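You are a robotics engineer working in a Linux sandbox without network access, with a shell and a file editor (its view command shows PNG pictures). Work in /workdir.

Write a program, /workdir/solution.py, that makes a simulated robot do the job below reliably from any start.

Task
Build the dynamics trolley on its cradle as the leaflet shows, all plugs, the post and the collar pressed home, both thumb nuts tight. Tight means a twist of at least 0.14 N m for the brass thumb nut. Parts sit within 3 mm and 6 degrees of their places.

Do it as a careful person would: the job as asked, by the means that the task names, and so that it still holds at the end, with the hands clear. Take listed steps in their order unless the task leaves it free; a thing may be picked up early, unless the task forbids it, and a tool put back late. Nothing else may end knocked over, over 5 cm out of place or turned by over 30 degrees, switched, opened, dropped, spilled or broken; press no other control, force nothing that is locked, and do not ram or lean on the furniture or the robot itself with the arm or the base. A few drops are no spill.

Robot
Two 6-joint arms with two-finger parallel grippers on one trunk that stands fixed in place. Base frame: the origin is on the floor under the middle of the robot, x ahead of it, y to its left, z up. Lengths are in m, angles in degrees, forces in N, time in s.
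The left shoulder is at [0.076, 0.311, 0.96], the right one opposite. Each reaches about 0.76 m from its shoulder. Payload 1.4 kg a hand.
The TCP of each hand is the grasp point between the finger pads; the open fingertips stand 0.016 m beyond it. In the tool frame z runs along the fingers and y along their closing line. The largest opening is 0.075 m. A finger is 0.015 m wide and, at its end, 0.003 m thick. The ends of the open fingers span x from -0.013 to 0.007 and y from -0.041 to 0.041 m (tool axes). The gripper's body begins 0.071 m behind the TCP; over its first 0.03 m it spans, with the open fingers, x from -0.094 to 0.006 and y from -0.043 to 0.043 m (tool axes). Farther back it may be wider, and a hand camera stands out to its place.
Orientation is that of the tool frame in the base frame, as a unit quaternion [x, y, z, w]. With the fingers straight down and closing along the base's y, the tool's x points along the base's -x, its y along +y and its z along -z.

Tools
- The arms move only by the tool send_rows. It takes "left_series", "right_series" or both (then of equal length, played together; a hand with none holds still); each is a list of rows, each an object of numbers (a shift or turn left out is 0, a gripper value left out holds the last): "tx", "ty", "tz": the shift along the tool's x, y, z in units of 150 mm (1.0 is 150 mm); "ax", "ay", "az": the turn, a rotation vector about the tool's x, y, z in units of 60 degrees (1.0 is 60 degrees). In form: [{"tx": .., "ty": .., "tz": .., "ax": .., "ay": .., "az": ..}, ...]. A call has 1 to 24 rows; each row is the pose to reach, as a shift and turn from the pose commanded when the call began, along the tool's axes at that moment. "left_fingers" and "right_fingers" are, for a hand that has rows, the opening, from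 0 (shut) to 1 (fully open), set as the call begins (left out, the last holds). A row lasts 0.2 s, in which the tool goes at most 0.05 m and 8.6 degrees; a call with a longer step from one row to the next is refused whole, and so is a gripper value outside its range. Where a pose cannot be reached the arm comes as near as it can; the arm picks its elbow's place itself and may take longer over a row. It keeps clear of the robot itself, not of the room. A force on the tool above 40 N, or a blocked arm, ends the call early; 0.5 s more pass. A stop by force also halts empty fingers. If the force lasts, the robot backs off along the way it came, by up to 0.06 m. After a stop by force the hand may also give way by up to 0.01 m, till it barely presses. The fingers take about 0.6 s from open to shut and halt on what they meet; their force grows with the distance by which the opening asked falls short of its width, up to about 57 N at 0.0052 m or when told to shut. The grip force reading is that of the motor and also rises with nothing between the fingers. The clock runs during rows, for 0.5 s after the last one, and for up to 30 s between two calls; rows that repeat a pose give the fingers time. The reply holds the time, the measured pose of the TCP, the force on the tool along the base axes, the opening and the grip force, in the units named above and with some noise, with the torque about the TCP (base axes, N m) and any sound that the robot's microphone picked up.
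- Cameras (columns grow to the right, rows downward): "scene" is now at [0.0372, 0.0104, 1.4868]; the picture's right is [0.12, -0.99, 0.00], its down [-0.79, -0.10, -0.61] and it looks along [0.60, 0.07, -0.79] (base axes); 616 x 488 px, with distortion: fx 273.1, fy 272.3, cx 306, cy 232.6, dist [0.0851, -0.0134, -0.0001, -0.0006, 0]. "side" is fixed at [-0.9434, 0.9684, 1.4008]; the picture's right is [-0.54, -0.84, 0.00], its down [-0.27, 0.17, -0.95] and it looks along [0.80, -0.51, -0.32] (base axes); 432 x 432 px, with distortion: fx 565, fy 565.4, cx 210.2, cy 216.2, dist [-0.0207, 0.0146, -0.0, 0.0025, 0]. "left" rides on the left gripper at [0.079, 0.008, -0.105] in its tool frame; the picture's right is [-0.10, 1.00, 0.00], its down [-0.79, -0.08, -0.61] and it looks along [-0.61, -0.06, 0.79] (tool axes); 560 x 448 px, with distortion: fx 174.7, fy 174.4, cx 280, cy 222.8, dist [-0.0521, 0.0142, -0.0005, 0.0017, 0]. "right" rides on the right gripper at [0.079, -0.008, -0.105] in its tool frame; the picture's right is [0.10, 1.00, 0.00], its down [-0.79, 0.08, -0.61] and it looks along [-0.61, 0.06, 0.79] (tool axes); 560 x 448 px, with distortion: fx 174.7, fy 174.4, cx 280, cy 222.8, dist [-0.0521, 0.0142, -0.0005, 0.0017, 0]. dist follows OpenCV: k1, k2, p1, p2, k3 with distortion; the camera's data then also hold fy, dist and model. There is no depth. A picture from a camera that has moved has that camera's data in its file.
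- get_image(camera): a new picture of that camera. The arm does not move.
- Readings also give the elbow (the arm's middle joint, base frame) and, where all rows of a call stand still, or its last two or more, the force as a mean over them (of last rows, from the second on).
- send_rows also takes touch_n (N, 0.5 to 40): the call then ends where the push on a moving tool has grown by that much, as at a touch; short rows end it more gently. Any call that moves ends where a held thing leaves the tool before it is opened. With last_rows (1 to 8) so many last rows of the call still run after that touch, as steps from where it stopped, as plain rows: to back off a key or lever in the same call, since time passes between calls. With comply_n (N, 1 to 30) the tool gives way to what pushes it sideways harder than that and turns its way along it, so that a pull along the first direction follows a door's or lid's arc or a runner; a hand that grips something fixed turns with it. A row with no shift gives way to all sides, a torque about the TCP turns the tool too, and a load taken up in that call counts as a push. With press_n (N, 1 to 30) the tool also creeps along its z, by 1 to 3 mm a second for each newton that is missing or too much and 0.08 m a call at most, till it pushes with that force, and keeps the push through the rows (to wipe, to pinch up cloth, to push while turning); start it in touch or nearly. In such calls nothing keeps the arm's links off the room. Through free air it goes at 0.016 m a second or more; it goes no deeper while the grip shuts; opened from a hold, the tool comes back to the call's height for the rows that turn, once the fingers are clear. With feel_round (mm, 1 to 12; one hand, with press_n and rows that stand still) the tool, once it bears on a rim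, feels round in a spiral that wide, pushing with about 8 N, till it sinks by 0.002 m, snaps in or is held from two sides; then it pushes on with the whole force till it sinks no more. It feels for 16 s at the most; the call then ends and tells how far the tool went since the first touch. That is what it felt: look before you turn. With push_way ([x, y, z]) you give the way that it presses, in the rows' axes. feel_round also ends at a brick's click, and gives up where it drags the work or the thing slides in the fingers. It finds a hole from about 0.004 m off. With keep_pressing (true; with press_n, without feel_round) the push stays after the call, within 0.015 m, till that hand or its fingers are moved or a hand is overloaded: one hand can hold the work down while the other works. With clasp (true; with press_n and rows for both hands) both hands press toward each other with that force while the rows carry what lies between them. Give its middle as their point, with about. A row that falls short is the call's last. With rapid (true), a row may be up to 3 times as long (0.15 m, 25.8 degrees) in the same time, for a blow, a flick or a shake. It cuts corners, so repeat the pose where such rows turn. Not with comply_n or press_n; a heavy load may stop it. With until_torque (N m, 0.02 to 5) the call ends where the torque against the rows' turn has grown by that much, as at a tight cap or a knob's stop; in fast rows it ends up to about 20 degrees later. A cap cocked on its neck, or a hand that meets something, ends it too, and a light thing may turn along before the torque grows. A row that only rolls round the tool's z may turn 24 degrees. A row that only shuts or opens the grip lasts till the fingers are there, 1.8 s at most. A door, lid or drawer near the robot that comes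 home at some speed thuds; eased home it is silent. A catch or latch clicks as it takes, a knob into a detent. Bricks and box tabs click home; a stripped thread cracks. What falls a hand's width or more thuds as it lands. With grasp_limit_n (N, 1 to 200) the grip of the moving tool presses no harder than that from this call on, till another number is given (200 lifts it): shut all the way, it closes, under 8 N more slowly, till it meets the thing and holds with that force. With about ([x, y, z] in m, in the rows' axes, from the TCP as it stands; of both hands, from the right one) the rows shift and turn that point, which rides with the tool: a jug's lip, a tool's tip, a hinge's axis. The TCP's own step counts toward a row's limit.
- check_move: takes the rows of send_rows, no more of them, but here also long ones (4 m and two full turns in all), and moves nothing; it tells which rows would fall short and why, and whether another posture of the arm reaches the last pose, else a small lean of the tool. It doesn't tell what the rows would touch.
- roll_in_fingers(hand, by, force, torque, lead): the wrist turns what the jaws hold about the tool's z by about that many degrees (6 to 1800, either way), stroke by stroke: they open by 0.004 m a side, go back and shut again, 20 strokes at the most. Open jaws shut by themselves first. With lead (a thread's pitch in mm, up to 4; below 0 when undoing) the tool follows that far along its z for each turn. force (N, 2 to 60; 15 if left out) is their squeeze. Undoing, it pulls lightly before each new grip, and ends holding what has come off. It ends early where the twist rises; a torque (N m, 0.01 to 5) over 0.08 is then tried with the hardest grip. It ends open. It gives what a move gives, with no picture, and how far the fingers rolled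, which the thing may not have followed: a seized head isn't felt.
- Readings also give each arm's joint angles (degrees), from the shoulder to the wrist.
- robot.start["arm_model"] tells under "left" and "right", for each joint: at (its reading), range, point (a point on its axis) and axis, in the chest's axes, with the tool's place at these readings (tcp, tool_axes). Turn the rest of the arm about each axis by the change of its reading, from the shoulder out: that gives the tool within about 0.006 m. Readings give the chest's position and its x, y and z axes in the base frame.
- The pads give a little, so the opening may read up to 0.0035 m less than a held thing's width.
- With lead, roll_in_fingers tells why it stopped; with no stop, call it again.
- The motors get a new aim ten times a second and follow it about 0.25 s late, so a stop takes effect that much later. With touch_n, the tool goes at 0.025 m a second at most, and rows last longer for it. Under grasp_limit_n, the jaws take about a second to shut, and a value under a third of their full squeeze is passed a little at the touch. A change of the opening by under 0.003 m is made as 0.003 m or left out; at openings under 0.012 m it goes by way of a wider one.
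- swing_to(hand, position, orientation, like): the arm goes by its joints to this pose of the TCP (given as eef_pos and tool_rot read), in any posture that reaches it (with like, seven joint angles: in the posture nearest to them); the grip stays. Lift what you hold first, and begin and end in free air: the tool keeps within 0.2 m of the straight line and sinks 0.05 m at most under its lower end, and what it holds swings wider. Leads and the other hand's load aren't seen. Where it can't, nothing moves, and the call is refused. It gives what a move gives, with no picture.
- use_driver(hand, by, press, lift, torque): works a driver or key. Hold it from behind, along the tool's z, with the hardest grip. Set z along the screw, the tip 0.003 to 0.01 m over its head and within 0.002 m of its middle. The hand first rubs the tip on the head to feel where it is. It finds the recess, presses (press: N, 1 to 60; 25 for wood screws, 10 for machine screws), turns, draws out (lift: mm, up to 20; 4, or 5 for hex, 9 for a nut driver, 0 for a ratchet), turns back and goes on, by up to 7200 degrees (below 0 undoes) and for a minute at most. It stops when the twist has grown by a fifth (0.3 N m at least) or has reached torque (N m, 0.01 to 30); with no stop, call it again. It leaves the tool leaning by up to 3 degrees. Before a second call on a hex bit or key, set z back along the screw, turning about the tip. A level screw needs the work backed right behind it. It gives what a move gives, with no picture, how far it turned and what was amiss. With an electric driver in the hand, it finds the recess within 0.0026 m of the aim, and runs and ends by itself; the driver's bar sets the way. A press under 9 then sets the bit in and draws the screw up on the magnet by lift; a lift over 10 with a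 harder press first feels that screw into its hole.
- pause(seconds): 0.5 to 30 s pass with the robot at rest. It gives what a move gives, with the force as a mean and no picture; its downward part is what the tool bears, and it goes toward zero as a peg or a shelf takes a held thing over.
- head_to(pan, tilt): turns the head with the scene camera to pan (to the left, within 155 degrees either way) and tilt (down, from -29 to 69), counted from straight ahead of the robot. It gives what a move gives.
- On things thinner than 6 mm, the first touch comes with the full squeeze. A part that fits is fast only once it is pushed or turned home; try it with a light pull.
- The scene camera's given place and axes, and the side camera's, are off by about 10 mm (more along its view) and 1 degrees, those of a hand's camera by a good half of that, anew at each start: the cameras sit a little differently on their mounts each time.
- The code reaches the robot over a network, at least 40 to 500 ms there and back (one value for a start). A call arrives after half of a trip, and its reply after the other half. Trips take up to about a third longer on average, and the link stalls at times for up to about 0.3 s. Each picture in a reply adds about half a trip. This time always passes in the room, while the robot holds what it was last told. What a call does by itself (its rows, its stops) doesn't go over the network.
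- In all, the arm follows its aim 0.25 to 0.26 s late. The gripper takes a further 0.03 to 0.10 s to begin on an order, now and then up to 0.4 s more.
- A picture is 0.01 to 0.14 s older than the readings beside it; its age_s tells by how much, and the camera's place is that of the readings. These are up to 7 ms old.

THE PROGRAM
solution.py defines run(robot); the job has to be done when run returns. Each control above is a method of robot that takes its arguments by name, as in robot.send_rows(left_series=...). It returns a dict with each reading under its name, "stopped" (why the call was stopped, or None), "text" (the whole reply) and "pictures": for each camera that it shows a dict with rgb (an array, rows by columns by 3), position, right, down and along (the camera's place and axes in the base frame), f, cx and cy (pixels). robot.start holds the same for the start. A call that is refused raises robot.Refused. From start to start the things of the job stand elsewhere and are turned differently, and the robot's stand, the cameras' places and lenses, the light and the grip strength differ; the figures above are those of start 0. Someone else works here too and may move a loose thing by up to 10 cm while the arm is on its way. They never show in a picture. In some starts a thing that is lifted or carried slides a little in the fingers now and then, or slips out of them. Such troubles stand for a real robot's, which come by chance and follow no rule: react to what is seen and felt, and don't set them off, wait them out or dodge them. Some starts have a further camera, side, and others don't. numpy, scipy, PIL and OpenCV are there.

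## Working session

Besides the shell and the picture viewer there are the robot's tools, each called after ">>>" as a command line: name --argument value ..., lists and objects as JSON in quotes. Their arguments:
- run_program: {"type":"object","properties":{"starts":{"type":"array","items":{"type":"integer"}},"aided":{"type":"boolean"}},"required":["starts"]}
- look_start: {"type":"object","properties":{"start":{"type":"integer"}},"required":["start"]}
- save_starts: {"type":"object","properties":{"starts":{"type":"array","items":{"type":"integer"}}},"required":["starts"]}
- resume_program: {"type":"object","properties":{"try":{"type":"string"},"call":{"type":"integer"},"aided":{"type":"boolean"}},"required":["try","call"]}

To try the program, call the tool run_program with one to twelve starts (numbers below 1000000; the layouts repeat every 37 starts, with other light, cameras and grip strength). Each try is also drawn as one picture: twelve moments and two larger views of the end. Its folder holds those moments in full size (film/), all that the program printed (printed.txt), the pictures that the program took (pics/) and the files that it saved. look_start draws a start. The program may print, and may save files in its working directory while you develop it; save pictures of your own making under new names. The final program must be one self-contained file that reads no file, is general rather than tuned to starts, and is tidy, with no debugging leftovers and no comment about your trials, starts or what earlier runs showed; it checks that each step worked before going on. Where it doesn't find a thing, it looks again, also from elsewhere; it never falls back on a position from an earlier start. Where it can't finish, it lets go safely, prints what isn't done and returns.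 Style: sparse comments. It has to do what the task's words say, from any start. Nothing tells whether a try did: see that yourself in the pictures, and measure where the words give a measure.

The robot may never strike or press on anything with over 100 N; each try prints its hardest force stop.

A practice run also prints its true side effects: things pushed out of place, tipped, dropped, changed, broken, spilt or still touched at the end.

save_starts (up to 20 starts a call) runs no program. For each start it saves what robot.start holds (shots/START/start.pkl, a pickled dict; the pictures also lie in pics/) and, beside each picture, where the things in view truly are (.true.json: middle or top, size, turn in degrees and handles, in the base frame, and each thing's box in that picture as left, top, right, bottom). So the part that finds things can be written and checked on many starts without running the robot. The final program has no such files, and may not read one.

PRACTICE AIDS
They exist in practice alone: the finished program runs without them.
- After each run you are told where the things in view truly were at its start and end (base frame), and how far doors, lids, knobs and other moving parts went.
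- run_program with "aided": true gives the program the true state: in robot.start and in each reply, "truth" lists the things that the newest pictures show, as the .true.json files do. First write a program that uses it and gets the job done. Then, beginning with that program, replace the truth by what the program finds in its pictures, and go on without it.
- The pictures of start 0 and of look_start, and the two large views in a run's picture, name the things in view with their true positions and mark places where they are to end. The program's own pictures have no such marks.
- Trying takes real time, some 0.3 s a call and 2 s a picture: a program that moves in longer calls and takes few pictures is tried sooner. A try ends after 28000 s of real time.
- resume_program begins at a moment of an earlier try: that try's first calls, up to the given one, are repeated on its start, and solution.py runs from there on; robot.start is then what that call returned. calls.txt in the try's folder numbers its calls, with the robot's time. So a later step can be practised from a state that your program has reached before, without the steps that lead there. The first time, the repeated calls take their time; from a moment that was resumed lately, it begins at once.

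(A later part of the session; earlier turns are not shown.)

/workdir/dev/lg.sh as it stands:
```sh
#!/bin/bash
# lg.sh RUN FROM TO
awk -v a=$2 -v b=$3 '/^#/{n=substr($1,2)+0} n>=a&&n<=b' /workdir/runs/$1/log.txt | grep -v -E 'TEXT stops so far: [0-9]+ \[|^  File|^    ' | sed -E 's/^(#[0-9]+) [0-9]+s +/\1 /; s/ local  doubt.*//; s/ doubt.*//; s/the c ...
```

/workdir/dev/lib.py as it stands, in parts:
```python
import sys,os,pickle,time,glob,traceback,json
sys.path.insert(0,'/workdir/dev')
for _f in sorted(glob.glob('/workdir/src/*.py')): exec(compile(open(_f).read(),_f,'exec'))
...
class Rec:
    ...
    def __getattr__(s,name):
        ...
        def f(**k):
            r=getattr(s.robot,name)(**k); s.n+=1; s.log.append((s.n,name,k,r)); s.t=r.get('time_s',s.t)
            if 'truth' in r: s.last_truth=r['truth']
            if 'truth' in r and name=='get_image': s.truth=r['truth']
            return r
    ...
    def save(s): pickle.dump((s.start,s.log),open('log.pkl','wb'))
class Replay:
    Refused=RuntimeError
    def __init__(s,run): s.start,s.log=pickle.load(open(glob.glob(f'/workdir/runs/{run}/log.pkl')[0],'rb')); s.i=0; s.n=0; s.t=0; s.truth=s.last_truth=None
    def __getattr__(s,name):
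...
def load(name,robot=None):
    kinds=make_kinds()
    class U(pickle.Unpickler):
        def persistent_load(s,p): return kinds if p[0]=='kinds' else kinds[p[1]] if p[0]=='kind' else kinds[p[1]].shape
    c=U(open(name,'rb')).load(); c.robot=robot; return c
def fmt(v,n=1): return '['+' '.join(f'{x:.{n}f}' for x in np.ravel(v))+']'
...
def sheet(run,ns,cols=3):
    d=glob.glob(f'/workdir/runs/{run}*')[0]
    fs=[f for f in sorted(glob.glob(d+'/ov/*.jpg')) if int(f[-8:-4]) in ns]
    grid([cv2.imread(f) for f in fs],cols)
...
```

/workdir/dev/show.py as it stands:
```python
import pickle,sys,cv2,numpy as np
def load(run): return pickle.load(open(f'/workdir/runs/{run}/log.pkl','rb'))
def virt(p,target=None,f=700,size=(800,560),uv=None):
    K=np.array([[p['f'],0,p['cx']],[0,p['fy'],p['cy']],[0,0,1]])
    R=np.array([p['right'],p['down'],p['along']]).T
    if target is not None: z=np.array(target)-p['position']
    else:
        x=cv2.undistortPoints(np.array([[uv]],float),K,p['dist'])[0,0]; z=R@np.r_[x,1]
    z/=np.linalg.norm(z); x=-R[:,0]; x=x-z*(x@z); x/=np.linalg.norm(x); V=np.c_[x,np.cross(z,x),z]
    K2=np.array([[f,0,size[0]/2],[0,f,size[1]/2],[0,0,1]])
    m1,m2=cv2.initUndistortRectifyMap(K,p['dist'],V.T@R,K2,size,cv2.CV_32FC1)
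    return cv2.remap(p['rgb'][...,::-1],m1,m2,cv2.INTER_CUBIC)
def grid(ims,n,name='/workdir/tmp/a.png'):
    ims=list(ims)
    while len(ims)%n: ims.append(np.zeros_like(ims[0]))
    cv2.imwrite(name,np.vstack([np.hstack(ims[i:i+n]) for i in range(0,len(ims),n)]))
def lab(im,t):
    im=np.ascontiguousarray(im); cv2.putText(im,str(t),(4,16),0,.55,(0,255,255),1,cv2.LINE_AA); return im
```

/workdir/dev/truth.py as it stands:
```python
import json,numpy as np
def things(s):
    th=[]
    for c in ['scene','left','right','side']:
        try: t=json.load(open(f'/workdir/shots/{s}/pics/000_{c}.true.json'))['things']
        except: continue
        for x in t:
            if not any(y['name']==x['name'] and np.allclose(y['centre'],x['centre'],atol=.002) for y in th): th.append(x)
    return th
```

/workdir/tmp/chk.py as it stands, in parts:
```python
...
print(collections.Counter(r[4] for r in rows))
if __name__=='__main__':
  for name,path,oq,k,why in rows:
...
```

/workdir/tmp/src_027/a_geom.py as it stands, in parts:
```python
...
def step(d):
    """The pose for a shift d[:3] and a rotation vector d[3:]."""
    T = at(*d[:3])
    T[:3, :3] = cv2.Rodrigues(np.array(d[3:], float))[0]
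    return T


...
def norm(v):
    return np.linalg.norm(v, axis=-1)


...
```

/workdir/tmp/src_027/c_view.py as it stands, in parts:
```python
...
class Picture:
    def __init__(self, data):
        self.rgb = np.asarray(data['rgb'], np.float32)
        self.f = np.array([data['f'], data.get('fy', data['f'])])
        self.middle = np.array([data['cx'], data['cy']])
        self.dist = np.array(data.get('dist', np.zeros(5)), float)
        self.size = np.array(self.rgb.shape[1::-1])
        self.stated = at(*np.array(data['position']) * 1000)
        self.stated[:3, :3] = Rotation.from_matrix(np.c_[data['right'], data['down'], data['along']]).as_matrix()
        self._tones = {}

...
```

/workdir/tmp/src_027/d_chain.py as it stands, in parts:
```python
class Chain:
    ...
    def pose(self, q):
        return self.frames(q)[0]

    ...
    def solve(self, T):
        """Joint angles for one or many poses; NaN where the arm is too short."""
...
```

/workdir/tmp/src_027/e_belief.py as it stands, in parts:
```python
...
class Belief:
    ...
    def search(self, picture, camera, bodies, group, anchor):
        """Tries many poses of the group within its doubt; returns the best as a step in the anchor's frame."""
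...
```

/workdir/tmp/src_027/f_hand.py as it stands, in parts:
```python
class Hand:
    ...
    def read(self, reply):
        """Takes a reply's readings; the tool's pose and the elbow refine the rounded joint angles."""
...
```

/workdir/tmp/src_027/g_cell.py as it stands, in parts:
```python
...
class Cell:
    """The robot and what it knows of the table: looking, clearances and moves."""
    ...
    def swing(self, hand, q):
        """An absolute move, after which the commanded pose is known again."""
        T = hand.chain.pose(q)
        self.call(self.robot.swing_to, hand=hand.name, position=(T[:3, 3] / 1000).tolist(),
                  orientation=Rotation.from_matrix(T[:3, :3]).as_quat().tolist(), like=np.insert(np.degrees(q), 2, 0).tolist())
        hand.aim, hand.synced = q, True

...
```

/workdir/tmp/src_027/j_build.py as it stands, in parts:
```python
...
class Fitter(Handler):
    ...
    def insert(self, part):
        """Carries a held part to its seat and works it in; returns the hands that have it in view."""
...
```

```bash
cd /workdir && a=$(grep 'DONE 9' runs/027_start33/log.txt | sed 's/#//; s/ .*//'); bash dev/lg.sh 027_start33 $a 1102 | grep -v -E 'look |TRUTH' | head -60; a=$(grep 'DONE 9' runs/027_start0/log.txt | sed 's/#//; s/ .*//'); echo; bash dev/lg.sh 027_start0 $a $((a+75)) | grep -v -E 'look |TRUTH' | head -40
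```

```text
#1031 DONE 9 nut
#1031 PLAN post 2.1 [('r', 11, 31)] 1s
#1041 settle 1.27 in 4
#1042 closed 10.9/11.2 [-1.4 0.4 -0.3][-0.1 -0.6 0.1]
#1050 locate rl 0.48 moved [-1.4 -0.1 0.7][3.3 1.9 -0.7] T[-1.4 0.7 -0.2]/1 
#1053 locate rl 0.43 moved [-0.1 0 0.2][-0.2 0.6 -0.1] T[-1.8 0.5 -0.4]/3 
#1059 settle 3.17 in 6
#1059 ready [-1.6 0.3 13.6]1 T[-1.5 0.5 13.0]/3 F[-3 -1 -1]
#1060 sunk [-1.6 0.6 10.6]2 T[-1.5 1.5 11.0]/3 F[-5 -3 1]
#1062 pushed True [-0.2 -0.8 6.3]2 T[-0.5 1.5 6.0]/3 F[-4 -3 -2]
#1062 ENTER post (0, 2.5) True lean 29 2
#1064 press [0 0 -11] [-3.6 -1.3 0.5]1 T[-1.5 1.5 5.0]/3 F[-4 -3 14] [-4 -3 14]
#1065 press [0 0 -15] [-6.0 -2.0 -3.4]2 T[-1.5 1.5 5.0]/3 F[-1 -0 22] [-1 -0 22]
#1066 press [0 0 -19] [-8.1 -1.9 -9.1]2 T[-1.5 1.5 5.0]/3 F[-3 -1 26] [-3 -1 26]
#1067 TEXT right hand out of reach, approached as far as the arm can: row 1 (row 1: the arm would meet the other arm; short by 0.012 m and 2.0 degrees) [-4.8 -2.3 26.2]
#1067 TROUBLE Trouble the right arm fell short send132<push261<press336<push_home312<insert235<bring34<fit90
Fitting the post, attempt 1: the right arm fell short.
#1068 TEXT left hand out of reach, approached as far as the arm can: row 1 (row 1: the arm would meet the other arm; short by 0.009 m and 1.0 degrees) [-4.1 -1.5 26.6]
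Fitting the post, attempt 2: the left arm fell short.
#1081 PLAN post 2.5 [('r', 11, 33)] 1s
#1089 settle 1.84 in 3
#1094 closed 11.2/11.2 [3.1 -4.7 -6.9][0.9 1.1 -2.6]
#1102 locate rl 0.41 moved [0.2 -4.1 1.6][-1.6 -1.1 -0.2] T[-5.1 -0.9 5.6]/9 

#1076 DONE 9 nut
#1076 PLAN post 3.2 [('r', 11, 40)] 1s
#1085 closed 10.9/11.2 [0.4 -0.5 0.4][0.2 0.1 -0.4]
#1095 locate rl 0.43 moved [-0.7 1.7 1.1][2.9 2.0 -0.1] T[-2.2 -0.5 0]/2 
#1098 locate rl 0.45 moved [0 0.2 -0.1][0.2 0.6 -0.2] T[-3.0 -0.8 -0.1]/5 
#1104 settle 1.51 in 6
#1104 ready [0.2 0.1 16.3]0 T[-2.0 -1.5 17.4]/5 F[2 2 -0]
#1105 sunk [-0.8 -0.6 11.6]1 T[-3.0 -1.5 13.4]/5 F[-4 -4 3]
#1107 pushed False [1.1 -2.3 12.6]0 T[-3.0 -1.5 13.4]/5 F[-2 -2 0]
#1115 felt False 8 [1.9 4.1 12.5]1 T[0 1.5 14.4]/5 F[-2 -2 3]
#1117 pushed False [4.6 1.7 13.3]1 T[0 1.5 14.4]/5 F[0 -0 1]
#1117 ENTER post (0, 2.5) False lean 41 2
#1119 sunk [6.1 3.2 23.1]2 T[1.0 2.5 22.4]/5 F[5 4 -1]
#1121 locate rl 0.49 moved [-0.5 -0.4 0.1][-0.1 0.5 -0.3] T[-2.7 -0.5 0.6]/5 
#1124 locate rl 0.37 moved [0.1 0.2 0.2][0.2 -0.4 0.1] T[-2.8 0.1 0.4]/5 
#1130 settle 2.39 in 6
#1130 ready [0.1 -1.6 19.2]1 T[-3.0 -2.5 20.4]/5 F[-1 -2 -1]
#1131 sunk [0.3 -0.9 11.9]1 T[-2.0 -1.5 13.4]/5 F[-5 -5 1]
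#1133 pushed False [0.7 -0.6 12.9]1 T[-2.0 -1.5 13.4]/5 F[2 1 1]
#1141 felt False 8 [6.1 4.6 12.6]2 T[5.0 1.5 14.4]/6 F[-3 -3 2]
#1143 pushed False [7.6 3.2 13.6]2 T[5.0 1.5 14.4]/6 F[-3 -3 -1]
#1143 ENTER post (2.5, 5.5) False lean 42 2
#1145 sunk [9.4 3.5 20.3]3 T[6.0 1.5 19.4]/6 F[4 4 -1]
#1147 locate rl 0.49 moved [-0.3 -0.3 -0.1][-0.7 0.4 -0.2] T[-2.1 0.2 0.8]/6 
#1150 locate rl 0.36 moved [0.2 0.2 -0.2][0.3 -0.3 -0.2] T[-2.1 0.1 1.1]/5 
```

```bash
cd /workdir && ls runs/027_start9/ov | awk '$1>="1044" && $1<="1092"' | tr '\n' ' '; python3 -c "
import sys; sys.path.insert(0,'dev')
from lib import *
sheet('027_start9',[1048,1055,1061,1062,1064,1065],3)"
```

```text
1044.jpg 1046.jpg 1048.jpg 1055.jpg 1061.jpg 1062.jpg 1064.jpg 1065.jpg 1087.jpg 1088.jpg 1090.jpg 1091.jpg 
```

View /workdir/tmp/a.png

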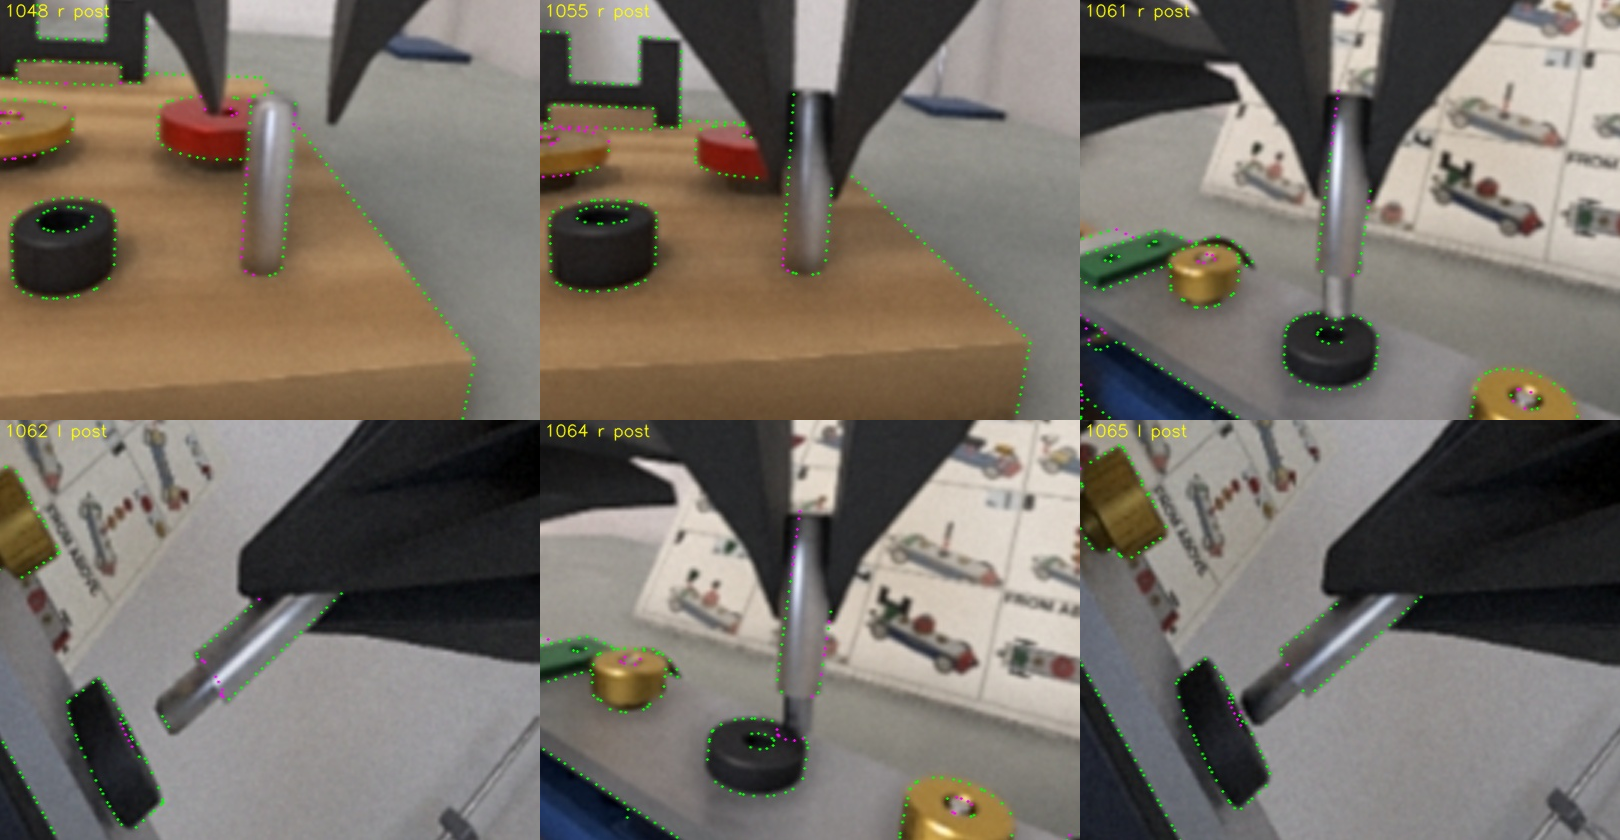

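```bash
cd /workdir && a=$(grep 'DONE 7' runs/027_start6/log.txt | sed 's/#//; s/ .*//'); bash dev/lg.sh 027_start6 $a 672 | grep -v -E 'look ' | head -50; echo; a=$(grep 'DONE 7' runs/027_start23/log.txt | sed 's/#//; s/ .*//'); bash dev/lg.sh 027_start23 $a 822 | grep -v -E 'look ' | head -40; echo; bash dev/lg.sh 027_start2 460 600 | grep -v -E 'look ' | head -50
```

```text
#608 DONE 7 deck
#608 PLAN nut 3.6 [('r', 21, 39)] 1s
#618 settle 2.90 in 4
#619 closed 19.7/21.0 [2.9 0.3 0.5][0.2 0.6 0]
#629 locate rl 0.69 moved [0.6 -0.2 0.1][0.6 -0.7 0.5] T[-2.2 -3.0 -0.6]/1 
#632 locate rl 0.46 moved [0.8 -1.4 -3.6][-0.3 -0.9 1.1] T[-2.1 -2.2 -0.6]/2 
#633 ready [0.9 0.4 10.2]1 T[-0.5 -0.6 12.7]/2 F[5 5 0]
#634 sunk [-0.2 -0.4 3.8]1 T[-1.5 -1.6 7.7]/2 F[-3 -3 3]
#636 pushed False [-0.4 0.7 4.6]1 T[-1.5 -0.6 7.7]/2 F[-2 -3 -2]
#640 felt True 4 [6.1 5.1 0.3]1 T[7.5 0.4 3.7]/2 F[-6 -6 1]
#640 ENTER nut (0, 2.5) True lean 40 2
#643 HOME nut True False [9.3 2.2 1.5]2 T[7.5 1.4 3.7]/2 F[4 4 2]
#647 locate rl 0.71 moved [0.6 -0.6 -2.2][-35.3 -3.2 -13.5] T[-1.2 -2.9 -0.9]/36 
#647 REVIEW nut 0.71 [7.9 1.4 -2.1]34 T[10.5 -0.7 -4.2]/36
#647 TROUBLE Trouble the nut is not home confirm395<fit92
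Fitting the nut, attempt 1: the nut is not home.
#655 PLAN nut 4.0 [('l', 21, 16)] 0s
#662 settle 1.58 in 3
#667 closed 20.6/21.0 [-0.2 -1.5 -0.6][-0.2 0 0.2]
#670 TEXT stopped in row 5 (left hand): the held thing left the tool;  [-0.7 -0.6 -0.9]
#670 FOLLOW [25.4 29.1 108.3 -7.3 99.2 5.3] [-4.4 20.2 -56.1 59.4 -8.9 6.8]
#670 TROUBLE Trouble the left arm stopped: stopped in row 5 (left hand): the held thing left the tool;  send129<follow143<travel205<insert232<bring34<fit90
Fitting the nut, attempt 2: the left arm stopped: stopped in row 5 (left hand): the held thing left the tool; .

#756 DONE 7 deck
#756 PLAN nut 2.7 [('l', 21, 10)] 1s
#767 closed 19.4/21.0 [0.8 -1.6 -2.6][-0.1 -0.1 0.1]
#776 locate lr 0.58 moved [-3.3 5.8 9.5][55.4 32.7 -0.3] T[0.1 -0.4 -1.7]/1 
#776 TROUBLE Trouble the left arm cannot reach slide157<enter275<insert235<bring34<fit90
Fitting the nut, attempt 1: the left arm cannot reach.
#780 PLAN nut inf [('l', 21, 9)] 0s
#780 TROUBLE Trouble the nut cannot be set in with this grip insert230<bring34<fit90
Fitting the nut, attempt 2: the nut cannot be set in with this grip.
#792 PLAN nut 9.1 [('l', 21, 9), ('r', 21, 126)] 1s
#799 settle 1.07 in 3
#804 closed 19.7/21.0 [-0.3 -1.8 0.5][0.2 0.1 0.1]
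#812 locate lr 0.57 moved [-1.2 6.9 1.8][17.9 6.2 -1.8] T[0.2 -2.4 -6.1]/58 
#812 TROUBLE Trouble the right arm cannot reach slide157<hand_over126<bring33<fit90
Fitting the nut, attempt 3: the right arm cannot reach.
#816 PLAN nut inf [('l', 21, 61)] 0s
#816 TROUBLE Trouble the nut cannot be set in with this grip insert230<bring34<fit90
Fitting the nut, attempt 4: the nut cannot be set in with this grip.
Fitting the nut, attempt 5: the right arm cannot reach.
Fitting the nut, attempt 6: the right arm cannot reach.
Traceback (most recent call last):
lib.Trouble: fitting the nut failed

#462 HOME deck True False [-0.5 -1.0 -0.6]0 T[-1.7 -2.0 -0.1]/1 F[-3 2 -2]
#466 locate lr 0.60 moved [-0.5 0.2 0.8][1.0 -0.2 -0.6] T[-0.8 -1.8 0.2]/0 
#466 REVIEW deck 0.60 [-0.6 -0.4 -0.3]1 T[-1.5 -2.1 0]/0
#467 DONE 7 deck
#467 PLAN nut 3.2 [('l', 21, 30)] 1s
#474 settle 1.34 in 3
#479 settle 4.53 in 4
#479 closed 38.1/21.0 [-4.2 1.0 -1.7][0.2 -0.3 0.1]
#479 TROUBLE Trouble the left fingers do not get to the nut close_on54<grasp71<bring31<fit90
Fitting the nut, attempt 1: the left fingers do not get to the nut.
#487 TRUTH brass thumb nut [-1 -1 -10] [0.424, -0.164, 0.769] 176.0 0
#489 PLAN nut 3.2 [('l', 21, 30)] 0s
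#497 settle 1.88 in 3
#501 closed 19.2/21.0 [-0.7 1.9 -0.5][0.2 -0.2 -0.3]
#508 locate lr 0.67 moved [-1.8 -0.3 1.2][0.6 -5.0 6.1] T[0.1 -2.0 0.4]/3 
#511 locate lr 0.64 moved [0.1 0.1 0.5][0.7 -1.2 -1.3] T[-0.7 -2.1 -0.1]/1 
#517 settle 4.01 in 6
#517 ready [4.5 -2.1 17.6]3 T[3.2 -3.5 17.0]/1 F[-5 2 -1]
#518 sunk [1.2 -0.9 7.6]2 T[0.2 -2.5 8.0]/2 F[-6 3 2]
#520 pushed False [5.7 0.6 15.1]3 T[4.2 -3.5 14.0]/1 F[3 -1 1]
#528 felt False 8 [6.5 -6.4 4.7]3 T[6.2 -7.5 4.0]/1 F[-5 2 -1]
#530 pushed False [7.4 -4.6 4.6]3 T[6.2 -7.5 4.0]/1 F[-4 3 -2]
#530 ENTER nut (0, 2.5) False lean 25 2
#532 sunk [8.7 -4.7 9.6]3 T[6.2 -7.5 8.0]/1 F[7 -2 -1]
#534 locate lr 0.59 moved [-0.3 -0.3 -0.5][-1.4 2.0 0.4] T[0.3 -1.4 0.7]/1 
#537 locate lr 0.62 moved [-0.1 0 0][0.1 0 1.2] T[-0.3 -1.7 0.6]/2 
#542 ready [-1.5 0.5 10.8]1 T[-2.0 -0.5 12.1]/2 F[-3 2 -1]
#543 sunk [-2.9 0.8 1.6]0 T[-2.0 -0.5 3.1]/2 F[-0 0 1]
#543 ENTER nut (2.5, 5.5) True lean 24 2
#546 HOME nut True False [-1.3 2.1 -1.1]1 T[-2.0 -1.5 0.1]/0 F[-4 2 -2]
#550 locate lr 0.66 moved [0.8 -0.5 0.6][1.7 -1.6 0.7] T[-1.2 -1.6 0.4]/0 
#550 REVIEW nut 0.66 [-1.1 0.6 -0.2]2 T[-2.5 -1.1 0.2]/0
#551 STROKES left 9 50
#560 settle 2.47 in 3
#564 FOLLOW [31.6 66.0 42.1 56.1 137.9 66.5] [-0.3 -0.5 -0.8 -1.9 0.4 -0.6]
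#564 TROUBLE Trouble the left arm is held up follow147<rewind53<tighten67<<lambda>98
Tightening the nut, attempt 1: the left arm is held up.
#569 STROKES left 9 50
#579 FOLLOW [31.6 66.1 42.1 56.2 137.9 66.6] [-0.3 -0.2 -1.2 -1.4 0.8 -0.6]
#579 TROUBLE Trouble the left arm is held up follow147<rewind53<tighten67<<lambda>98
Tightening the nut, attempt 2: the left arm is held up.
#584 STROKES left 9 50
#596 FOLLOW [31.6 66.1 42.1 56.2 138.0 66.7] [-0.4 -0.5 -0.9 -1.3 0.4 -0.7]
#596 TROUBLE Trouble the left arm is held up follow147<rewind53<tighten67<<lambda>98
Tightening the nut, attempt 3: the left arm is held up.
```

```bash
cd /workdir && cat > tmp/rows.py <<'E'
import sys; sys.path.insert(0,'/workdir/dev')
from lib import *
def calls(run):
    st,log=pickle.load(open(f'/workdir/runs/{run}/log.pkl','rb'))
    class R: start=st
    c=Cell(R); cmd={}; sc=np.repeat([150,np.pi/3],3)
    for n,name,k,r in log:
        if name=='get_image': continue
        for h in c.hands:
            q0=h.q; h.read(r)
            if name=='swing_to' and k['hand']==h.name:
                T=at(*np.array(k['position'])*1000); T[:3,:3]=Rotation.from_quat(k['orientation']).as_matrix(); cmd[h.name]=T
            if h.name+'_series' in k and h.name in cmd:
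                a0=h.chain.solve(cmd[h.name])
                rows=k[h.name+'_series']; Ts=[cmd[h.name]@step(np.array([w.get(x,0) for x in ('tx','ty','tz','ax','ay','az')])*sc) for w in rows]; cmd[h.name]=Ts[-1]
                yield n,h,q0,a0,h.chain.solve(np.array(Ts)),r
            if r['stopped']: cmd[h.name]=h.chain.pose(h.q)
if __name__=='__main__':
    a,b=map(int,sys.argv[2:4])
    for n,h,q0,a0,aims,r in calls(sys.argv[1]):
        if n>b: break
        if n>=a:
            print(n,h.name[0],'q0',fmt(np.degrees(q0)),'dq',fmt(np.degrees(h.q-q0),2),'F',fmt(h.force))
            print('     aims-q0',fmt(np.degrees(a0-q0),2),'->',*[fmt(np.degrees(x-q0),2) for x in aims[-4:]])
E
python3 tmp/rows.py 027_start16 518 524; python3 tmp/rows.py 027_start2 474 479;  python3 tmp/rows.py 027_start2 512 517
```

```text
518 l q0 [9.4 71.4 37.1 63.7 61.2 103.5] dq [-0.01 0.54 -0.11 -0.74 0.15 -0.62] F [-5.1 0.5 1.5]
     aims-q0 [-0.20 1.78 -0.74 -0.25 -1.13 -0.94] -> [-0.20 1.78 -1.56 -1.65 1.60 -1.32] [-0.20 1.78 -0.33 -0.36 0.09 -1.32]
519 l q0 [9.4 72.0 37.0 63.0 61.3 102.9] dq [-0.05 -0.30 -0.30 0.50 -0.02 -0.08] F [-1.3 0.0 -2.3]
     aims-q0 [-0.19 1.24 -0.22 0.38 -0.06 -0.70] -> [-0.19 -2.63 -0.22 1.44 -1.73 -0.70] [-0.19 -2.63 -0.22 0.23 -0.26 -0.70]
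520 l q0 [9.4 71.7 36.7 63.5 61.3 102.8] dq [0.02 -0.26 -0.51 0.13 -0.30 -0.01] F [1.4 -0.6 -0.9]
     aims-q0 [-0.14 -2.33 0.08 -0.28 -0.25 -0.61] -> [-0.14 -2.33 0.08 -0.28 -2.11 -0.61] [-0.14 -2.33 0.08 -0.28 -0.45 -0.61]
521 l q0 [9.4 71.4 36.2 63.6 61.0 102.8] dq [-0.06 0.12 -0.46 0.06 0.23 -0.11] F [-4.3 -0.3 -0.3]
     aims-q0 [-0.16 -2.07 0.59 -0.41 -0.15 -0.60] -> [-0.16 0.28 1.16 -0.41 0.67 -0.60] [-0.16 2.62 1.73 -0.40 1.50 -0.60] [-0.16 -0.06 0.30 -0.41 -0.04 -0.60]
522 l q0 [9.3 71.5 35.7 63.7 61.2 102.7] dq [-0.03 2.48 -2.51 1.10 -0.42 -0.08] F [2.1 -0.5 -0.7]
     aims-q0 [-0.10 -0.18 0.76 -0.46 -0.27 -0.50] -> [-0.10 2.62 1.39 -0.46 -2.04 -0.50] [-0.10 -0.07 1.39 -0.46 -0.47 -0.50]
523 l q0 [9.3 74.0 33.2 64.8 60.8 102.6] dq [0.04 -0.43 -4.07 3.36 -0.03 -0.03] F [2.1 0.1 -0.8]
     aims-q0 [-0.07 -2.55 3.90 -1.57 -0.05 -0.42] -> [-0.07 -3.09 2.04 1.56 -0.05 -1.18] [-0.07 -3.09 0.33 1.56 -0.05 -0.07]
524 l q0 [9.3 73.6 29.1 68.1 60.8 102.6] dq [-0.06 3.15 -0.52 -0.06 -1.22 0.01] F [-7.3 0.9 2.6]
     aims-q0 [-0.11 -2.66 4.39 -1.80 -0.02 -0.04] -> [-0.11 3.17 0.80 -0.88 -0.02 -0.04] [-0.11 4.64 0.80 -0.86 -0.02 -0.04] [-0.11 4.64 0.80 -0.86 -0.02 -0.04]
474 l q0 [49.8 67.8 41.1 42.4 74.3 -27.6] dq [0.01 0.45 0.21 1.23 0.02 -0.42] F [1.1 -1.7 0.4]
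     aims-q0 [0.46 1.02 -0.07 -1.00 -0.79 -0.11] -> [0.46 2.46 1.33 1.49 1.21 -1.14] [0.46 0.12 1.33 1.49 0.15 -0.16]
475 l q0 [49.8 68.2 41.4 43.7 74.3 -28.0] dq [0.07 0.92 1.67 -3.00 1.36 0.21] F [-0.3 1.4 2.2]
     aims-q0 [0.44 -0.32 1.12 0.26 0.13 0.27] -> [0.33 1.53 1.76 -2.24 1.17 0.68] [0.41 1.67 2.73 -3.56 1.52 0.77] [0.49 1.85 3.61 -4.84 1.88 0.85] [0.49 1.85 3.61 -4.84 1.88 0.85]
476 l q0 [49.9 69.1 43.0 40.7 75.7 -27.8] dq [0.00 0.03 0.19 -0.95 -0.88 0.19] F [-5.9 6.5 0.4]
     aims-q0 [0.43 0.93 1.94 -1.84 0.52 0.65] -> [0.43 0.93 1.37 -1.84 -1.56 0.65] [0.43 0.93 -0.16 -1.84 -1.56 0.65]
477 l q0 [49.9 69.2 43.2 39.7 74.8 -27.6] dq [0.05 -0.01 -0.26 1.05 0.16 -0.00] F [-1.3 2.6 0.5]
     aims-q0 [0.43 0.90 -0.35 -0.89 -0.69 0.46] -> [0.43 0.90 -0.35 1.76 1.32 0.46] [0.43 0.90 -0.35 1.76 0.19 0.46]
478 l q0 [50.0 69.2 43.0 40.8 75.0 -27.6] dq [-0.01 -0.02 0.27 0.19 0.00 -0.26] F [-2.4 3.5 3.0]
     aims-q0 [0.37 0.91 -0.09 0.71 0.03 0.46] -> [0.37 0.91 1.37 0.71 1.35 -1.33] [0.37 0.91 -0.15 0.71 0.18 -0.38]
479 l q0 [49.9 69.1 43.2 40.9 75.0 -27.9] dq [0.04 0.19 -1.02 -0.02 0.21 -0.02] F [-5.1 6.1 0.3]
     aims-q0 [0.38 0.93 -0.42 0.51 0.18 -0.12] -> [0.38 0.93 -0.42 -1.18 1.51 -0.12] [0.38 0.93 -0.42 -0.34 0.18 -0.12]
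512 l q0 [21.2 62.1 40.3 51.9 91.6 -2.1] dq [0.01 0.78 0.40 0.49 -1.01 1.12] F [-7.5 3.7 -1.1]
     aims-q0 [0.35 1.32 -1.11 0.57 -0.69 -0.63] -> [0.35 1.73 1.56 0.57 -1.69 1.62] [0.35 1.73 -0.04 0.57 -1.69 1.62]
513 l q0 [21.2 62.9 40.7 52.4 90.6 -1.0] dq [-0.02 0.09 -1.26 0.19 0.09 -0.03] F [-3.7 1.9 -0.3]
     aims-q0 [0.33 0.95 -0.45 0.08 -0.68 0.50] -> [0.33 0.95 -2.02 0.08 1.18 -0.89] [0.33 0.95 -2.02 0.08 0.08 -0.03]
514 l q0 [21.2 63.0 39.4 52.6 90.7 -1.0] dq [-0.00 -0.01 -0.09 0.12 -0.00 -0.07] F [-3.2 1.7 -1.1]
     aims-q0 [0.36 0.86 -0.76 -0.12 -0.02 -0.00] -> [0.36 1.73 -0.76 1.25 -0.02 -0.00] [0.36 -0.07 -0.76 0.18 -0.02 -0.00]
515 l q0 [21.2 63.0 39.4 52.7 90.7 -1.1] dq [0.02 0.00 -0.01 0.29 -0.01 0.09] F [2.5 -1.4 -0.8]
     aims-q0 [0.36 -0.06 -0.67 0.06 -0.01 0.07] -> [0.36 2.00 -0.67 1.34 -0.01 1.03] [0.36 -0.02 -0.67 0.13 -0.01 0.13]
516 l q0 [21.2 63.0 39.3 53.0 90.7 -1.0] dq [0.03 0.03 -0.09 0.02 0.03 -0.11] F [-0.3 0.1 0.2]
     aims-q0 [0.34 -0.02 -0.66 -0.16 0.00 0.04] -> [0.34 2.19 -0.66 -0.16 0.00 -1.14] [0.34 -0.01 -0.66 -0.16 0.00 -0.17]
517 l q0 [21.2 63.0 39.3 53.1 90.7 -1.1] dq [0.04 0.01 -0.61 -0.04 0.11 -0.01] F [-5.3 2.0 -0.7]
     aims-q0 [0.31 -0.04 -0.57 -0.18 -0.03 -0.06] -> [0.31 2.31 -0.57 -0.18 1.19 -0.06] [0.31 0.01 -0.57 -0.18 0.07 -0.06]
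```

```bash
cd /workdir && cat > tmp/t.py <<'E'
import sys; sys.path.insert(0,'/workdir/tmp')
from rows import *
D=[]
for run in sorted(glob.glob('/workdir/runs/027_*')):
    for n,h,q0,a0,aims,r in calls(os.path.basename(run)):
        if len(aims)<=3 and np.abs(aims-a0).max()<np.radians(5.5) and norm(h.force)<9 and np.isfinite(aims).all():
            still=np.abs(aims-a0).max(0)<1e-4
            if still.any() and not still.all(): D.append(np.r_[np.degrees(q0),np.where(still,np.degrees(h.q-q0),np.nan),np.degrees(np.abs(aims-a0).max(0)),h.side])
D=np.array(D); np.save('tmp/D.npy',D)
for lo,hi in ((20,36),(36,40),(40,44),(44,48),(48,52),(52,58),(58,66),(66,80),(80,100),(100,160)):
    d=D[(D[:,2]>=lo)&(D[:,2]<hi)]
    print(lo,hi,len(d),'rms',fmt(np.sqrt(np.nanmean(d[:,6:12]**2,0)),2),'p(|dq2|>.3)',round(float(np.mean(np.abs(d[np.isfinite(d[:,8]),8])>.3)),2),'mean',fmt(np.nanmean(d[:,7:10],0),2))
E
python3 tmp/t.py 2>&1 | grep -v Warn
```

```text
20 36 213 rms [0.04 0.31 0.96 0.51 0.11 0.17] p(|dq2|>.3) 0.64 mean [0.06 -0.25 -0.03]
36 40 269 rms [0.05 0.28 0.69 0.36 0.12 0.15] p(|dq2|>.3) 0.45 mean [0.07 -0.13 0.00]
40 44 266 rms [0.04 0.17 0.53 0.45 0.10 0.21] p(|dq2|>.3) 0.46 mean [0.02 0.01 -0.01]
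44 48 190 rms [0.04 0.17 0.49 0.35 0.09 0.15] p(|dq2|>.3) 0.38 mean [0.04 0.06 0.02]
48 52 239 rms [0.05 0.21 0.31 0.44 0.17 0.29] p(|dq2|>.3) 0.2 mean [0.08 -0.01 -0.02]
52 58 279 rms [0.05 0.17 0.33 0.20 0.12 0.21] p(|dq2|>.3) 0.24 mean [0.08 0.02 -0.01]
58 66 194 rms [0.04 0.14 0.36 0.26 0.16 0.16] p(|dq2|>.3) 0.2 mean [0.03 -0.01 -0.01]
66 80 230 rms [0.05 0.12 0.22 0.16 0.09 0.07] p(|dq2|>.3) 0.16 mean [0.03 0.05 0.01]
80 100 214 rms [0.06 0.11 0.19 0.20 0.19 0.09] p(|dq2|>.3) 0.09 mean [0.03 0.05 -0.05]
100 160 388 rms [0.08 0.12 0.14 0.21 0.16 0.11] p(|dq2|>.3) 0.06 mean [0.05 0.01 -0.07]
```

```bash
cd /workdir && cat > tmp/ent.py <<'E'
import sys,re,glob,collections
S=collections.defaultdict(list)
for f in sorted(sum((glob.glob(f'/workdir/runs/{r}_*/log.txt') for r in sys.argv[1:]),[])):
    cur=''; last=None
    for l in open(f):
        if ' ready ' in l: cur=''; 
        if ' pushed True' in l: cur+='P'
        if ' felt True' in l: cur+='F'
        if ' felt False' in l: cur+='f'
        m=re.search(r'ENTER (.*?) \(.*\) (True|False) lean (\d+)',l)
        if m:
            name=m[1]; key=f.split('/')[3].split('start')[1]
            if last!=name: S[name].append(key+':'); last=name
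            S[name][-1]+=(cur or 'S') if m[2]=='True' else '-'
        if 'HOME' in l and ' False False' in l: S[last][-1]+='!'
        if 'POKE' in l: S[last][-1]+='k'
        if 'DONE' in l: last=None
for k,v in S.items(): print(k,' '.join(v))
E
python3 tmp/ent.py 025 027
```

```text
wheel set 0:P 0:F 1:S 1:F 23:S 23:S 26:P 26:S 4:--F 4:f!f!S 7:F 7:S 0:S 0:S 1:--F 1:S 16:S!-P 16:P!F!S 2:S 2:S 21:F 21:F!S 23:S 23:F 26:-F 26:-P 30:F 30:-F!f!F!S!S 33:-F 33:S 6:S 6:S 9:S 9:F
ballast 0:f 1:F 23:---S!------------ 26:------- 4:F 7:--------F 0:F 1:-F 16:-----F 2:-P 21:f 23:f!F 26:F 30:-F 33:---F 6:F 9:f
keeper 0:fk 0:f 1:fPk 4:Sk 4:P 7:F 7:fP 0:fk 0:F 1:-fPk 1:P 16:F!-Sk 16:F! 2:fP 2:S 21:S 21:S 23:P 23:-F 26:--f 26:P 30:S 30:-fPk 33:-Fk 33:f 6:-f 6:f 9:-S 9:f
tow eye 0:P 4:---S 7:---f 0:--------f 1:-fP 2:fk 21:P 23:------------P 26:-S 33:-fP 6:S 9:-S!S
buffer 0:-fP 4:F 7:F 0:-P 1:fP 2:P 21:------------P 23:fP 26:fP 33:P 6:---fP 9:-F
deck 0:P 4:F 7:S 0:S 1:P 2:S 21:P 23:P 33:P 6:-F 9:--f
nut 0:--P 0:S 4:S 4:S 7:P 7:F 0:S 0:F 1:S 2:-S 21:P 21:S 33:P 33:S 6:F 9:-F 9:S
post 0:-fP 4:-f 7:Skk 0:--Pk 21:--F 33:PSS 9:-----S!--
brass mass 0:F 0:S!P!F!F!P!F!S!F! 4:F 4:S 7:S 7:S!-S!-S!F!F!F!S 0:P 0:S
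red mass 4:F 7:--F 0:P
clip 4:P 7:P 0:-fP
collar 4:S 7:S 0:S
card 4:S 7:P 0:S
```

```bash
cd /workdir && bash dev/lg.sh 027_start21 488 900 | grep -E 'locate|ready|sunk|ENTER|PLAN|closed|HOME|felt' | awk 'NR<34 || NR>84' | head -70; echo; bash dev/lg.sh 027_start23 300 680 | grep -E 'locate|ready|sunk|ENTER|PLAN|closed|HOME' | awk 'NR<22 || NR>74' | head -40
```

```text
#488 PLAN buffer 13.4 [('r', 17, 31), ('l', 17, 109)] 1s
#500 closed 17.1/17.4 [0.3 -0.2 -0.3][-0.1 0.1 -0.2]
#506 locate rl 0.57 moved [-0.1 -0.7 0.3][-1.1 0.6 0.9] T[-1.5 -0.6 -4.1]/109 
#509 locate rl 0.59 moved [0.1 0.5 -0.2][0 0.1 0] T[-0.9 -0.6 -3.5]/109 
#515 closed 16.8/17.4 [0.2 -1.6 -2.6][-0.7 0.3 -0.3]
#521 locate lr 0.58 moved [-0.1 -0.4 0][0 0.3 0.3] T[-0.3 -0.6 -3.2]/109 
#529 locate lr 0.51 moved [0.3 1.8 0.3][-1.3 -0.2 -1.1] T[-4.8 -0.2 0.5]/2 
#532 locate lr 0.49 moved [0.2 0.9 0.1][-0.7 -0.5 -0.4] T[-3.0 0.2 0.3]/1 
#535 ready [0.5 -1.1 16.0]1 T[-2.6 -0.8 14.3]/1 F[3 -5 -1]
#536 sunk [-0.6 -0.7 11.7]1 T[-3.6 0.2 12.3]/0 F[-0 1 1]
#546 felt False 8 [4.6 -6.1 10.7]2 T[0.4 -3.8 10.3]/2 F[-3 4 2]
#548 ENTER buffer (0, 2.5) False lean 72 2
#550 sunk [7.4 -7.1 14.9]2 T[0.4 -4.8 13.3]/2 F[-0 2 2]
#552 locate lr 0.49 moved [-0.2 -1.3 -0.2][0.1 -0.2 0.2] T[-4.9 0.3 0.3]/2 
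#555 locate lr 0.44 moved [0 0.7 0.3][0 0.3 -0.1] T[-2.1 0.9 0.1]/1 
#557 ready [-0.4 0.3 17.3]1 T[-2.8 1.2 19.4]/1 F[-1 0 1]
#558 sunk [0.4 0.9 7.4]1 T[-2.8 1.2 10.4]/1 F[-4 6 2]
#568 felt False 8 [4.1 -4.1 8.9]3 T[1.2 -1.8 11.4]/3 F[-5 7 3]
#570 ENTER buffer (2.5, 5.5) False lean 74 2
#572 sunk [7.8 -3.4 18.1]4 T[2.2 -2.8 16.4]/4 F[1 -1 -3]
#574 locate lr 0.48 moved [-0.1 -0.9 -0.2][0.9 0.2 0.6] T[-4.3 -0.3 0]/4 
#577 locate lr 0.44 moved [0.1 0.7 0.1][-0.1 0.2 -0.5] T[-2.4 0.5 0.1]/1 
#579 ready [0 -0.4 17.0]1 T[-1.9 0.1 18.4]/1 F[3 -3 -0]
#580 sunk [-0.5 1.4 7.3]1 T[-2.9 1.1 10.4]/1 F[-5 7 4]
#590 felt False 8 [-0.9 -5.6 8.3]2 T[-0.9 -1.9 10.4]/2 F[-0 2 3]
#592 ENTER buffer (1.5, 3.5) False lean 73 2
#594 sunk [3.4 -3.9 16.8]5 T[0.1 -2.9 15.4]/4 F[0 0 -2]
#596 locate lr 0.47 moved [0 1.0 0.4][-0.1 0 0.3] T[-4.1 0.1 0.3]/4 
#599 locate lr 0.42 moved [0.1 0.5 -0.1][-0.6 -0.1 -0.2] T[-3.7 0.3 -0.5]/1 
#605 ready [2.3 -2.4 26.4]2 T[-2.0 -1.9 27.4]/2 F[3 -5 0]
#606 sunk [0.6 0.3 7.9]2 T[-3.0 1.1 10.4]/1 F[0 -0 2]
#616 felt False 8 [7.8 -5.2 9.6]3 T[5.0 -0.9 11.4]/3 F[-4 6 3]
#618 ENTER buffer (3.5, 7.5) False lean 72 2
#840 felt False 8 [3.8 -8.0 9.0]4 T[1.9 -5.4 11.5]/4 F[1 0 1]
#842 ENTER buffer (2.5, 5.5) False lean 76 2
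#844 sunk [8.7 -8.6 23.3]5 T[3.9 -8.4 22.5]/5 F[-0 1 -2]
#846 locate lr 0.55 moved [0.1 -0.5 -0.1][0.8 -0.1 -0.6] T[-3.2 -0.8 0]/5 
#849 locate lr 0.49 moved [0 0.4 0.2][-0.5 0.2 0.1] T[-3.3 -0.4 -0.1]/1 
#855 ready [0.4 -0.1 15.1]1 T[-3.0 -0.4 15.5]/1 F[-1 1 -0]
#856 sunk [0 0.8 7.3]1 T[-3.0 0.6 10.5]/0 F[-3 2 3]
#866 felt False 8 [3.0 -6.2 9.0]4 T[2.0 -4.4 11.5]/4 F[-2 4 4]
#868 ENTER buffer (1.5, 3.5) False lean 76 2
#870 sunk [9.0 -7.2 26.5]6 T[4.0 -7.4 25.5]/6 F[5 -6 -2]
#872 locate lr 0.58 moved [-0.2 0.1 0.2][1.7 0.3 0.1] T[-2.9 -0.5 -0.5]/6 
#875 locate lr 0.50 moved [0 0.2 0.1][-0.6 0 0.2] T[-2.4 -0.2 -0.2]/1 
#881 ready [-0.8 1.9 20.6]1 T[-2.9 1.6 21.5]/0 F[0 -2 -1]
#882 sunk [-1.6 3.2 8.2]1 T[-3.9 2.6 10.5]/0 F[-3 3 3]
#892 felt False 8 [4.3 -5.0 9.4]3 T[2.1 -3.4 11.5]/3 F[-1 3 3]
#894 ENTER buffer (3.5, 7.5) False lean 74 2
#896 sunk [7.2 -3.6 10.6]3 T[2.1 -3.4 11.5]/3 F[-1 2 1]

#308 closed 31.2/31.4 [-1.9 0.3 0.1][-0.3 -0.4 0.1]
#316 locate lr 0.42 moved [0.6 0.6 1.8][-0.1 0.5 -1.7] T? 
#319 locate lr 0.47 moved [2.2 0.4 -1.2][0.9 -17.6 1.0] T? 
#325 ready [2.6 0.8 15.7]15 T? F[0 1 -1]
#326 sunk [-1.4 0.1 7.4]15 T? F[-2 0 3]
#338 ENTER tow eye (0, 2.5) False lean 53 2
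#340 sunk [4.1 -1.3 20.8]20 T? F[2 0 -1]
#342 locate lr 0.44 moved [0.5 0.1 -0.7][0 -1.6 0.5] T? 
#345 locate lr 0.47 moved [-2.3 -0.1 2.3][0 23.8 0.5] T? 
#351 ready [5.6 -0.8 16.9]22 T? F[-0 -1 0]
#352 sunk [2.0 0 8.6]22 T? F[-3 -0 4]
#364 ENTER tow eye (2.5, 5.5) False lean 37 2
#366 sunk [5.2 -3.5 22.1]19 T? F[2 -0 -2]
#368 locate lr 0.47 moved [0.8 0 -0.1][0.1 1.2 0.3] T? 
#371 locate lr 0.42 moved [-0.2 0.1 0.7][-0.1 -3.5 0.3] T? 
#377 ready [2.1 0.5 15.7]3 T? F[1 0 -1]
#378 sunk [-0.4 0 9.7]3 T? F[-4 0 5]
#390 ENTER tow eye (1.5, 3.5) False lean 60 2
#392 sunk [-0.2 0.7 11.7]6 T? F[2 1 -5]
#394 locate lr 0.42 moved [-0.9 0 -0.1][0.5 -1.0 -0.2] T? 
#397 locate lr 0.38 moved [0 -0.1 -0.2][0 1.1 -0.1] T? 
#639 ENTER tow eye (3.5, 7.5) False lean 55 2
#641 sunk [4.8 -0.6 20.5]5 T? F[2 1 -2]
#646 PLAN tow eye 2.7 [('l', 31, 55)] 0s
#651 locate lr 0.41 moved [-1.0 0.1 -0.1][-0.1 2.3 -0.1] T? 
#654 locate lr 0.41 moved [-0.1 0.1 -0.2][0 -0.3 -0.3] T? 
#655 ready [2.3 0.8 15.2]1 T? F[-0 -1 1]
#656 sunk [-1.4 0.4 7.9]1 T? F[-1 -1 5]
#658 ENTER tow eye (0, 2.5) True lean 52 2
#663 HOME tow eye True True [-1.1 0 0.7]1 T? F[1 0 2]
#668 PLAN buffer 1.1 [('r', 31, 0)] 2s
#680 closed 31.0/31.4 [0.8 0.3 0.5][0 0.1 -0.2]
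```

```bash
cd /workdir && cat > tmp/mv.py <<'E'
import sys,re,glob,numpy as np
for f in sorted(sum((glob.glob(f'/workdir/runs/{r}_*/log.txt') for r in sys.argv[1:]),[])):
    part=''; prev=''; n=0; out=[]
    for l in open(f):
        m=re.search(r'PLAN (.*?) [\d.inf]+ \[',l)
        if m: part=m[1]; prev=''
        if 'HOME' in l and 'True' in l.split('[')[0]: part=''
        m=re.search(r'^#(\d+).*locate (\w+) ([\d.-]+) moved \[(.*?)\]\[(.*?)\] (T\S*.*)',l)
        if m and part:
            n+=1; d=np.array(m[4].split(),float); a=np.array(m[5].split(),float)
            if np.linalg.norm(d)>3.2 or np.linalg.norm(a[:2] if part in('nut','wheel set','post','collar','brass mass','red mass') else a)>6: out.append(f"   #{m[1]} {part} {m[3]} d{np.linalg.norm(d):.0f} a[{m[5]}] {m[6].strip()}")
    print(f.split('/')[3],n); print('\n'.join(out[:9]))
E
python3 tmp/mv.py 025 027 | grep -v '^$'
```

```text
025_start0 63
   #333 tow eye 0.40 d8 a[0.6 -3.2 0.8] T?
025_start1 10
025_start23 37
025_start26 19
025_start4 54
   #498 deck 0.62 d1 a[0.4 -0.5 -6.6] T[-2.3 0.5 -0.3]/2
   #1107 card 0.82 d4 a[-0.4 3.3 -1.2] T[-1.7 -0.6 0.5]/2
025_start7 91
   #1084 post 0.43 d10 a[1.9 -1.3 -0.5] T[-6.7 -1.8 10.7]/5
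   #1563 card 0.81 d3 a[-0.6 -2.7 -0.1] T[-5.9 -1.8 0.5]/3
027_start0 69
   #105 ballast 0.48 d6 a[-5.8 0.5 -0.5] T[-2.6 -1.0 -1.4]/4
   #310 tow eye 0.86 d6 a[-0.4 -4.0 2.2] T?
   #546 tow eye 0.48 d2 a[0.8 -9.3 -0.3] T?
027_start1 32
   #224 keeper 0.66 d6 a[-0.6 -0.1 0.8] T[-2.6 -0.4 1.1]/1
027_start14 2
027_start16 42
027_start2 34
   #181 ballast 0.40 d2 a[8.9 0.9 0.4] T[-1.8 -0.7 -1.1]/6
   #339 tow eye 0.82 d5 a[0.2 3.0 -0.4] T?
   #375 tow eye 0.66 d7 a[0.6 -2.0 -0.8] T?
027_start21 91
   #230 keeper 0.47 d1 a[7.0 -0.2 -0.9] T[-4.2 0.0 0.1]/6
027_start23 50
   #244 keeper 0.64 d6 a[1.2 1.3 -0.7] T[0.9 -1.5 0.1]/2
   #319 tow eye 0.47 d3 a[0.9 -17.6 1.0] T?
   #345 tow eye 0.47 d3 a[0.0 23.8 0.5] T?
   #776 nut 0.58 d12 a[55.4 32.7 -0.3] T[0.1 -0.4 -1.7]/1
   #812 nut 0.57 d7 a[17.9 6.2 -1.8] T[0.2 -2.4 -6.1]/58
027_start26 24
027_start30 40
   #419 keeper 0.60 d3 a[0.4 -1.8 0.8] T[-2.9 -2.9 0.9]/3
   #528 tow eye 0.59 d8 a[22.3 -1.8 -0.2] T?
   #534 tow eye 0.56 d8 a[-25.2 1.5 0.9] T?
   #537 tow eye 0.44 d30 a[-42.0 0.1 0.5] T?
027_start33 47
   #239 ballast 0.50 d4 a[0.6 1.7 -0.2] T[-0.9 0.8 0.4]/2
   #820 nut 0.65 d1 a[5.5 -4.7 0.6] T[-1.6 -0.0 0.1]/1
   #1102 post 0.41 d4 a[-1.6 -1.1 -0.2] T[-5.1 -0.9 5.6]/9
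   #1131 post 0.44 d6 a[0.0 2.7 -0.4] T[-2.6 -1.2 9.4]/8
   #1159 post 0.60 d6 a[0.1 -7.8 1.2] T[-1.1 -3.6 1.9]/9
   #1190 post 0.38 d2 a[5.1 -5.9 -0.1] T[-2.5 1.3 8.7]/1
027_start6 40
   #107 ballast 0.88 d6 a[-6.6 -0.3 -1.0] T[-3.4 -3.0 -0.3]/42
   #632 nut 0.46 d4 a[-0.3 -0.9 1.1] T[-2.1 -2.2 -0.6]/2
027_start9 63
   #251 keeper 0.61 d5 a[1.4 6.0 2.0] T[-2.7 -3.8 1.3]/9
   #369 tow eye 0.57 d1 a[-8.9 -0.5 -2.4] T?
```

```bash
cd /workdir && cat > tmp/sh.py <<'E'
import sys; sys.path.insert(0,'/workdir/dev')
from show import grid,lab
import cv2,glob
ims=[]
for a in sys.argv[2:]:
    run,ns=a.split(':'); d=glob.glob(f'/workdir/runs/{run}')[0]
    for n in ns.split(','): ims.append(cv2.imread(f'{d}/ov/{int(n):04d}.jpg'))
grid(ims,int(sys.argv[1]))
E
python3 tmp/sh.py 3 027_start21:528,531,532 027_start23:315,318,319
```

```text
(no output)
```

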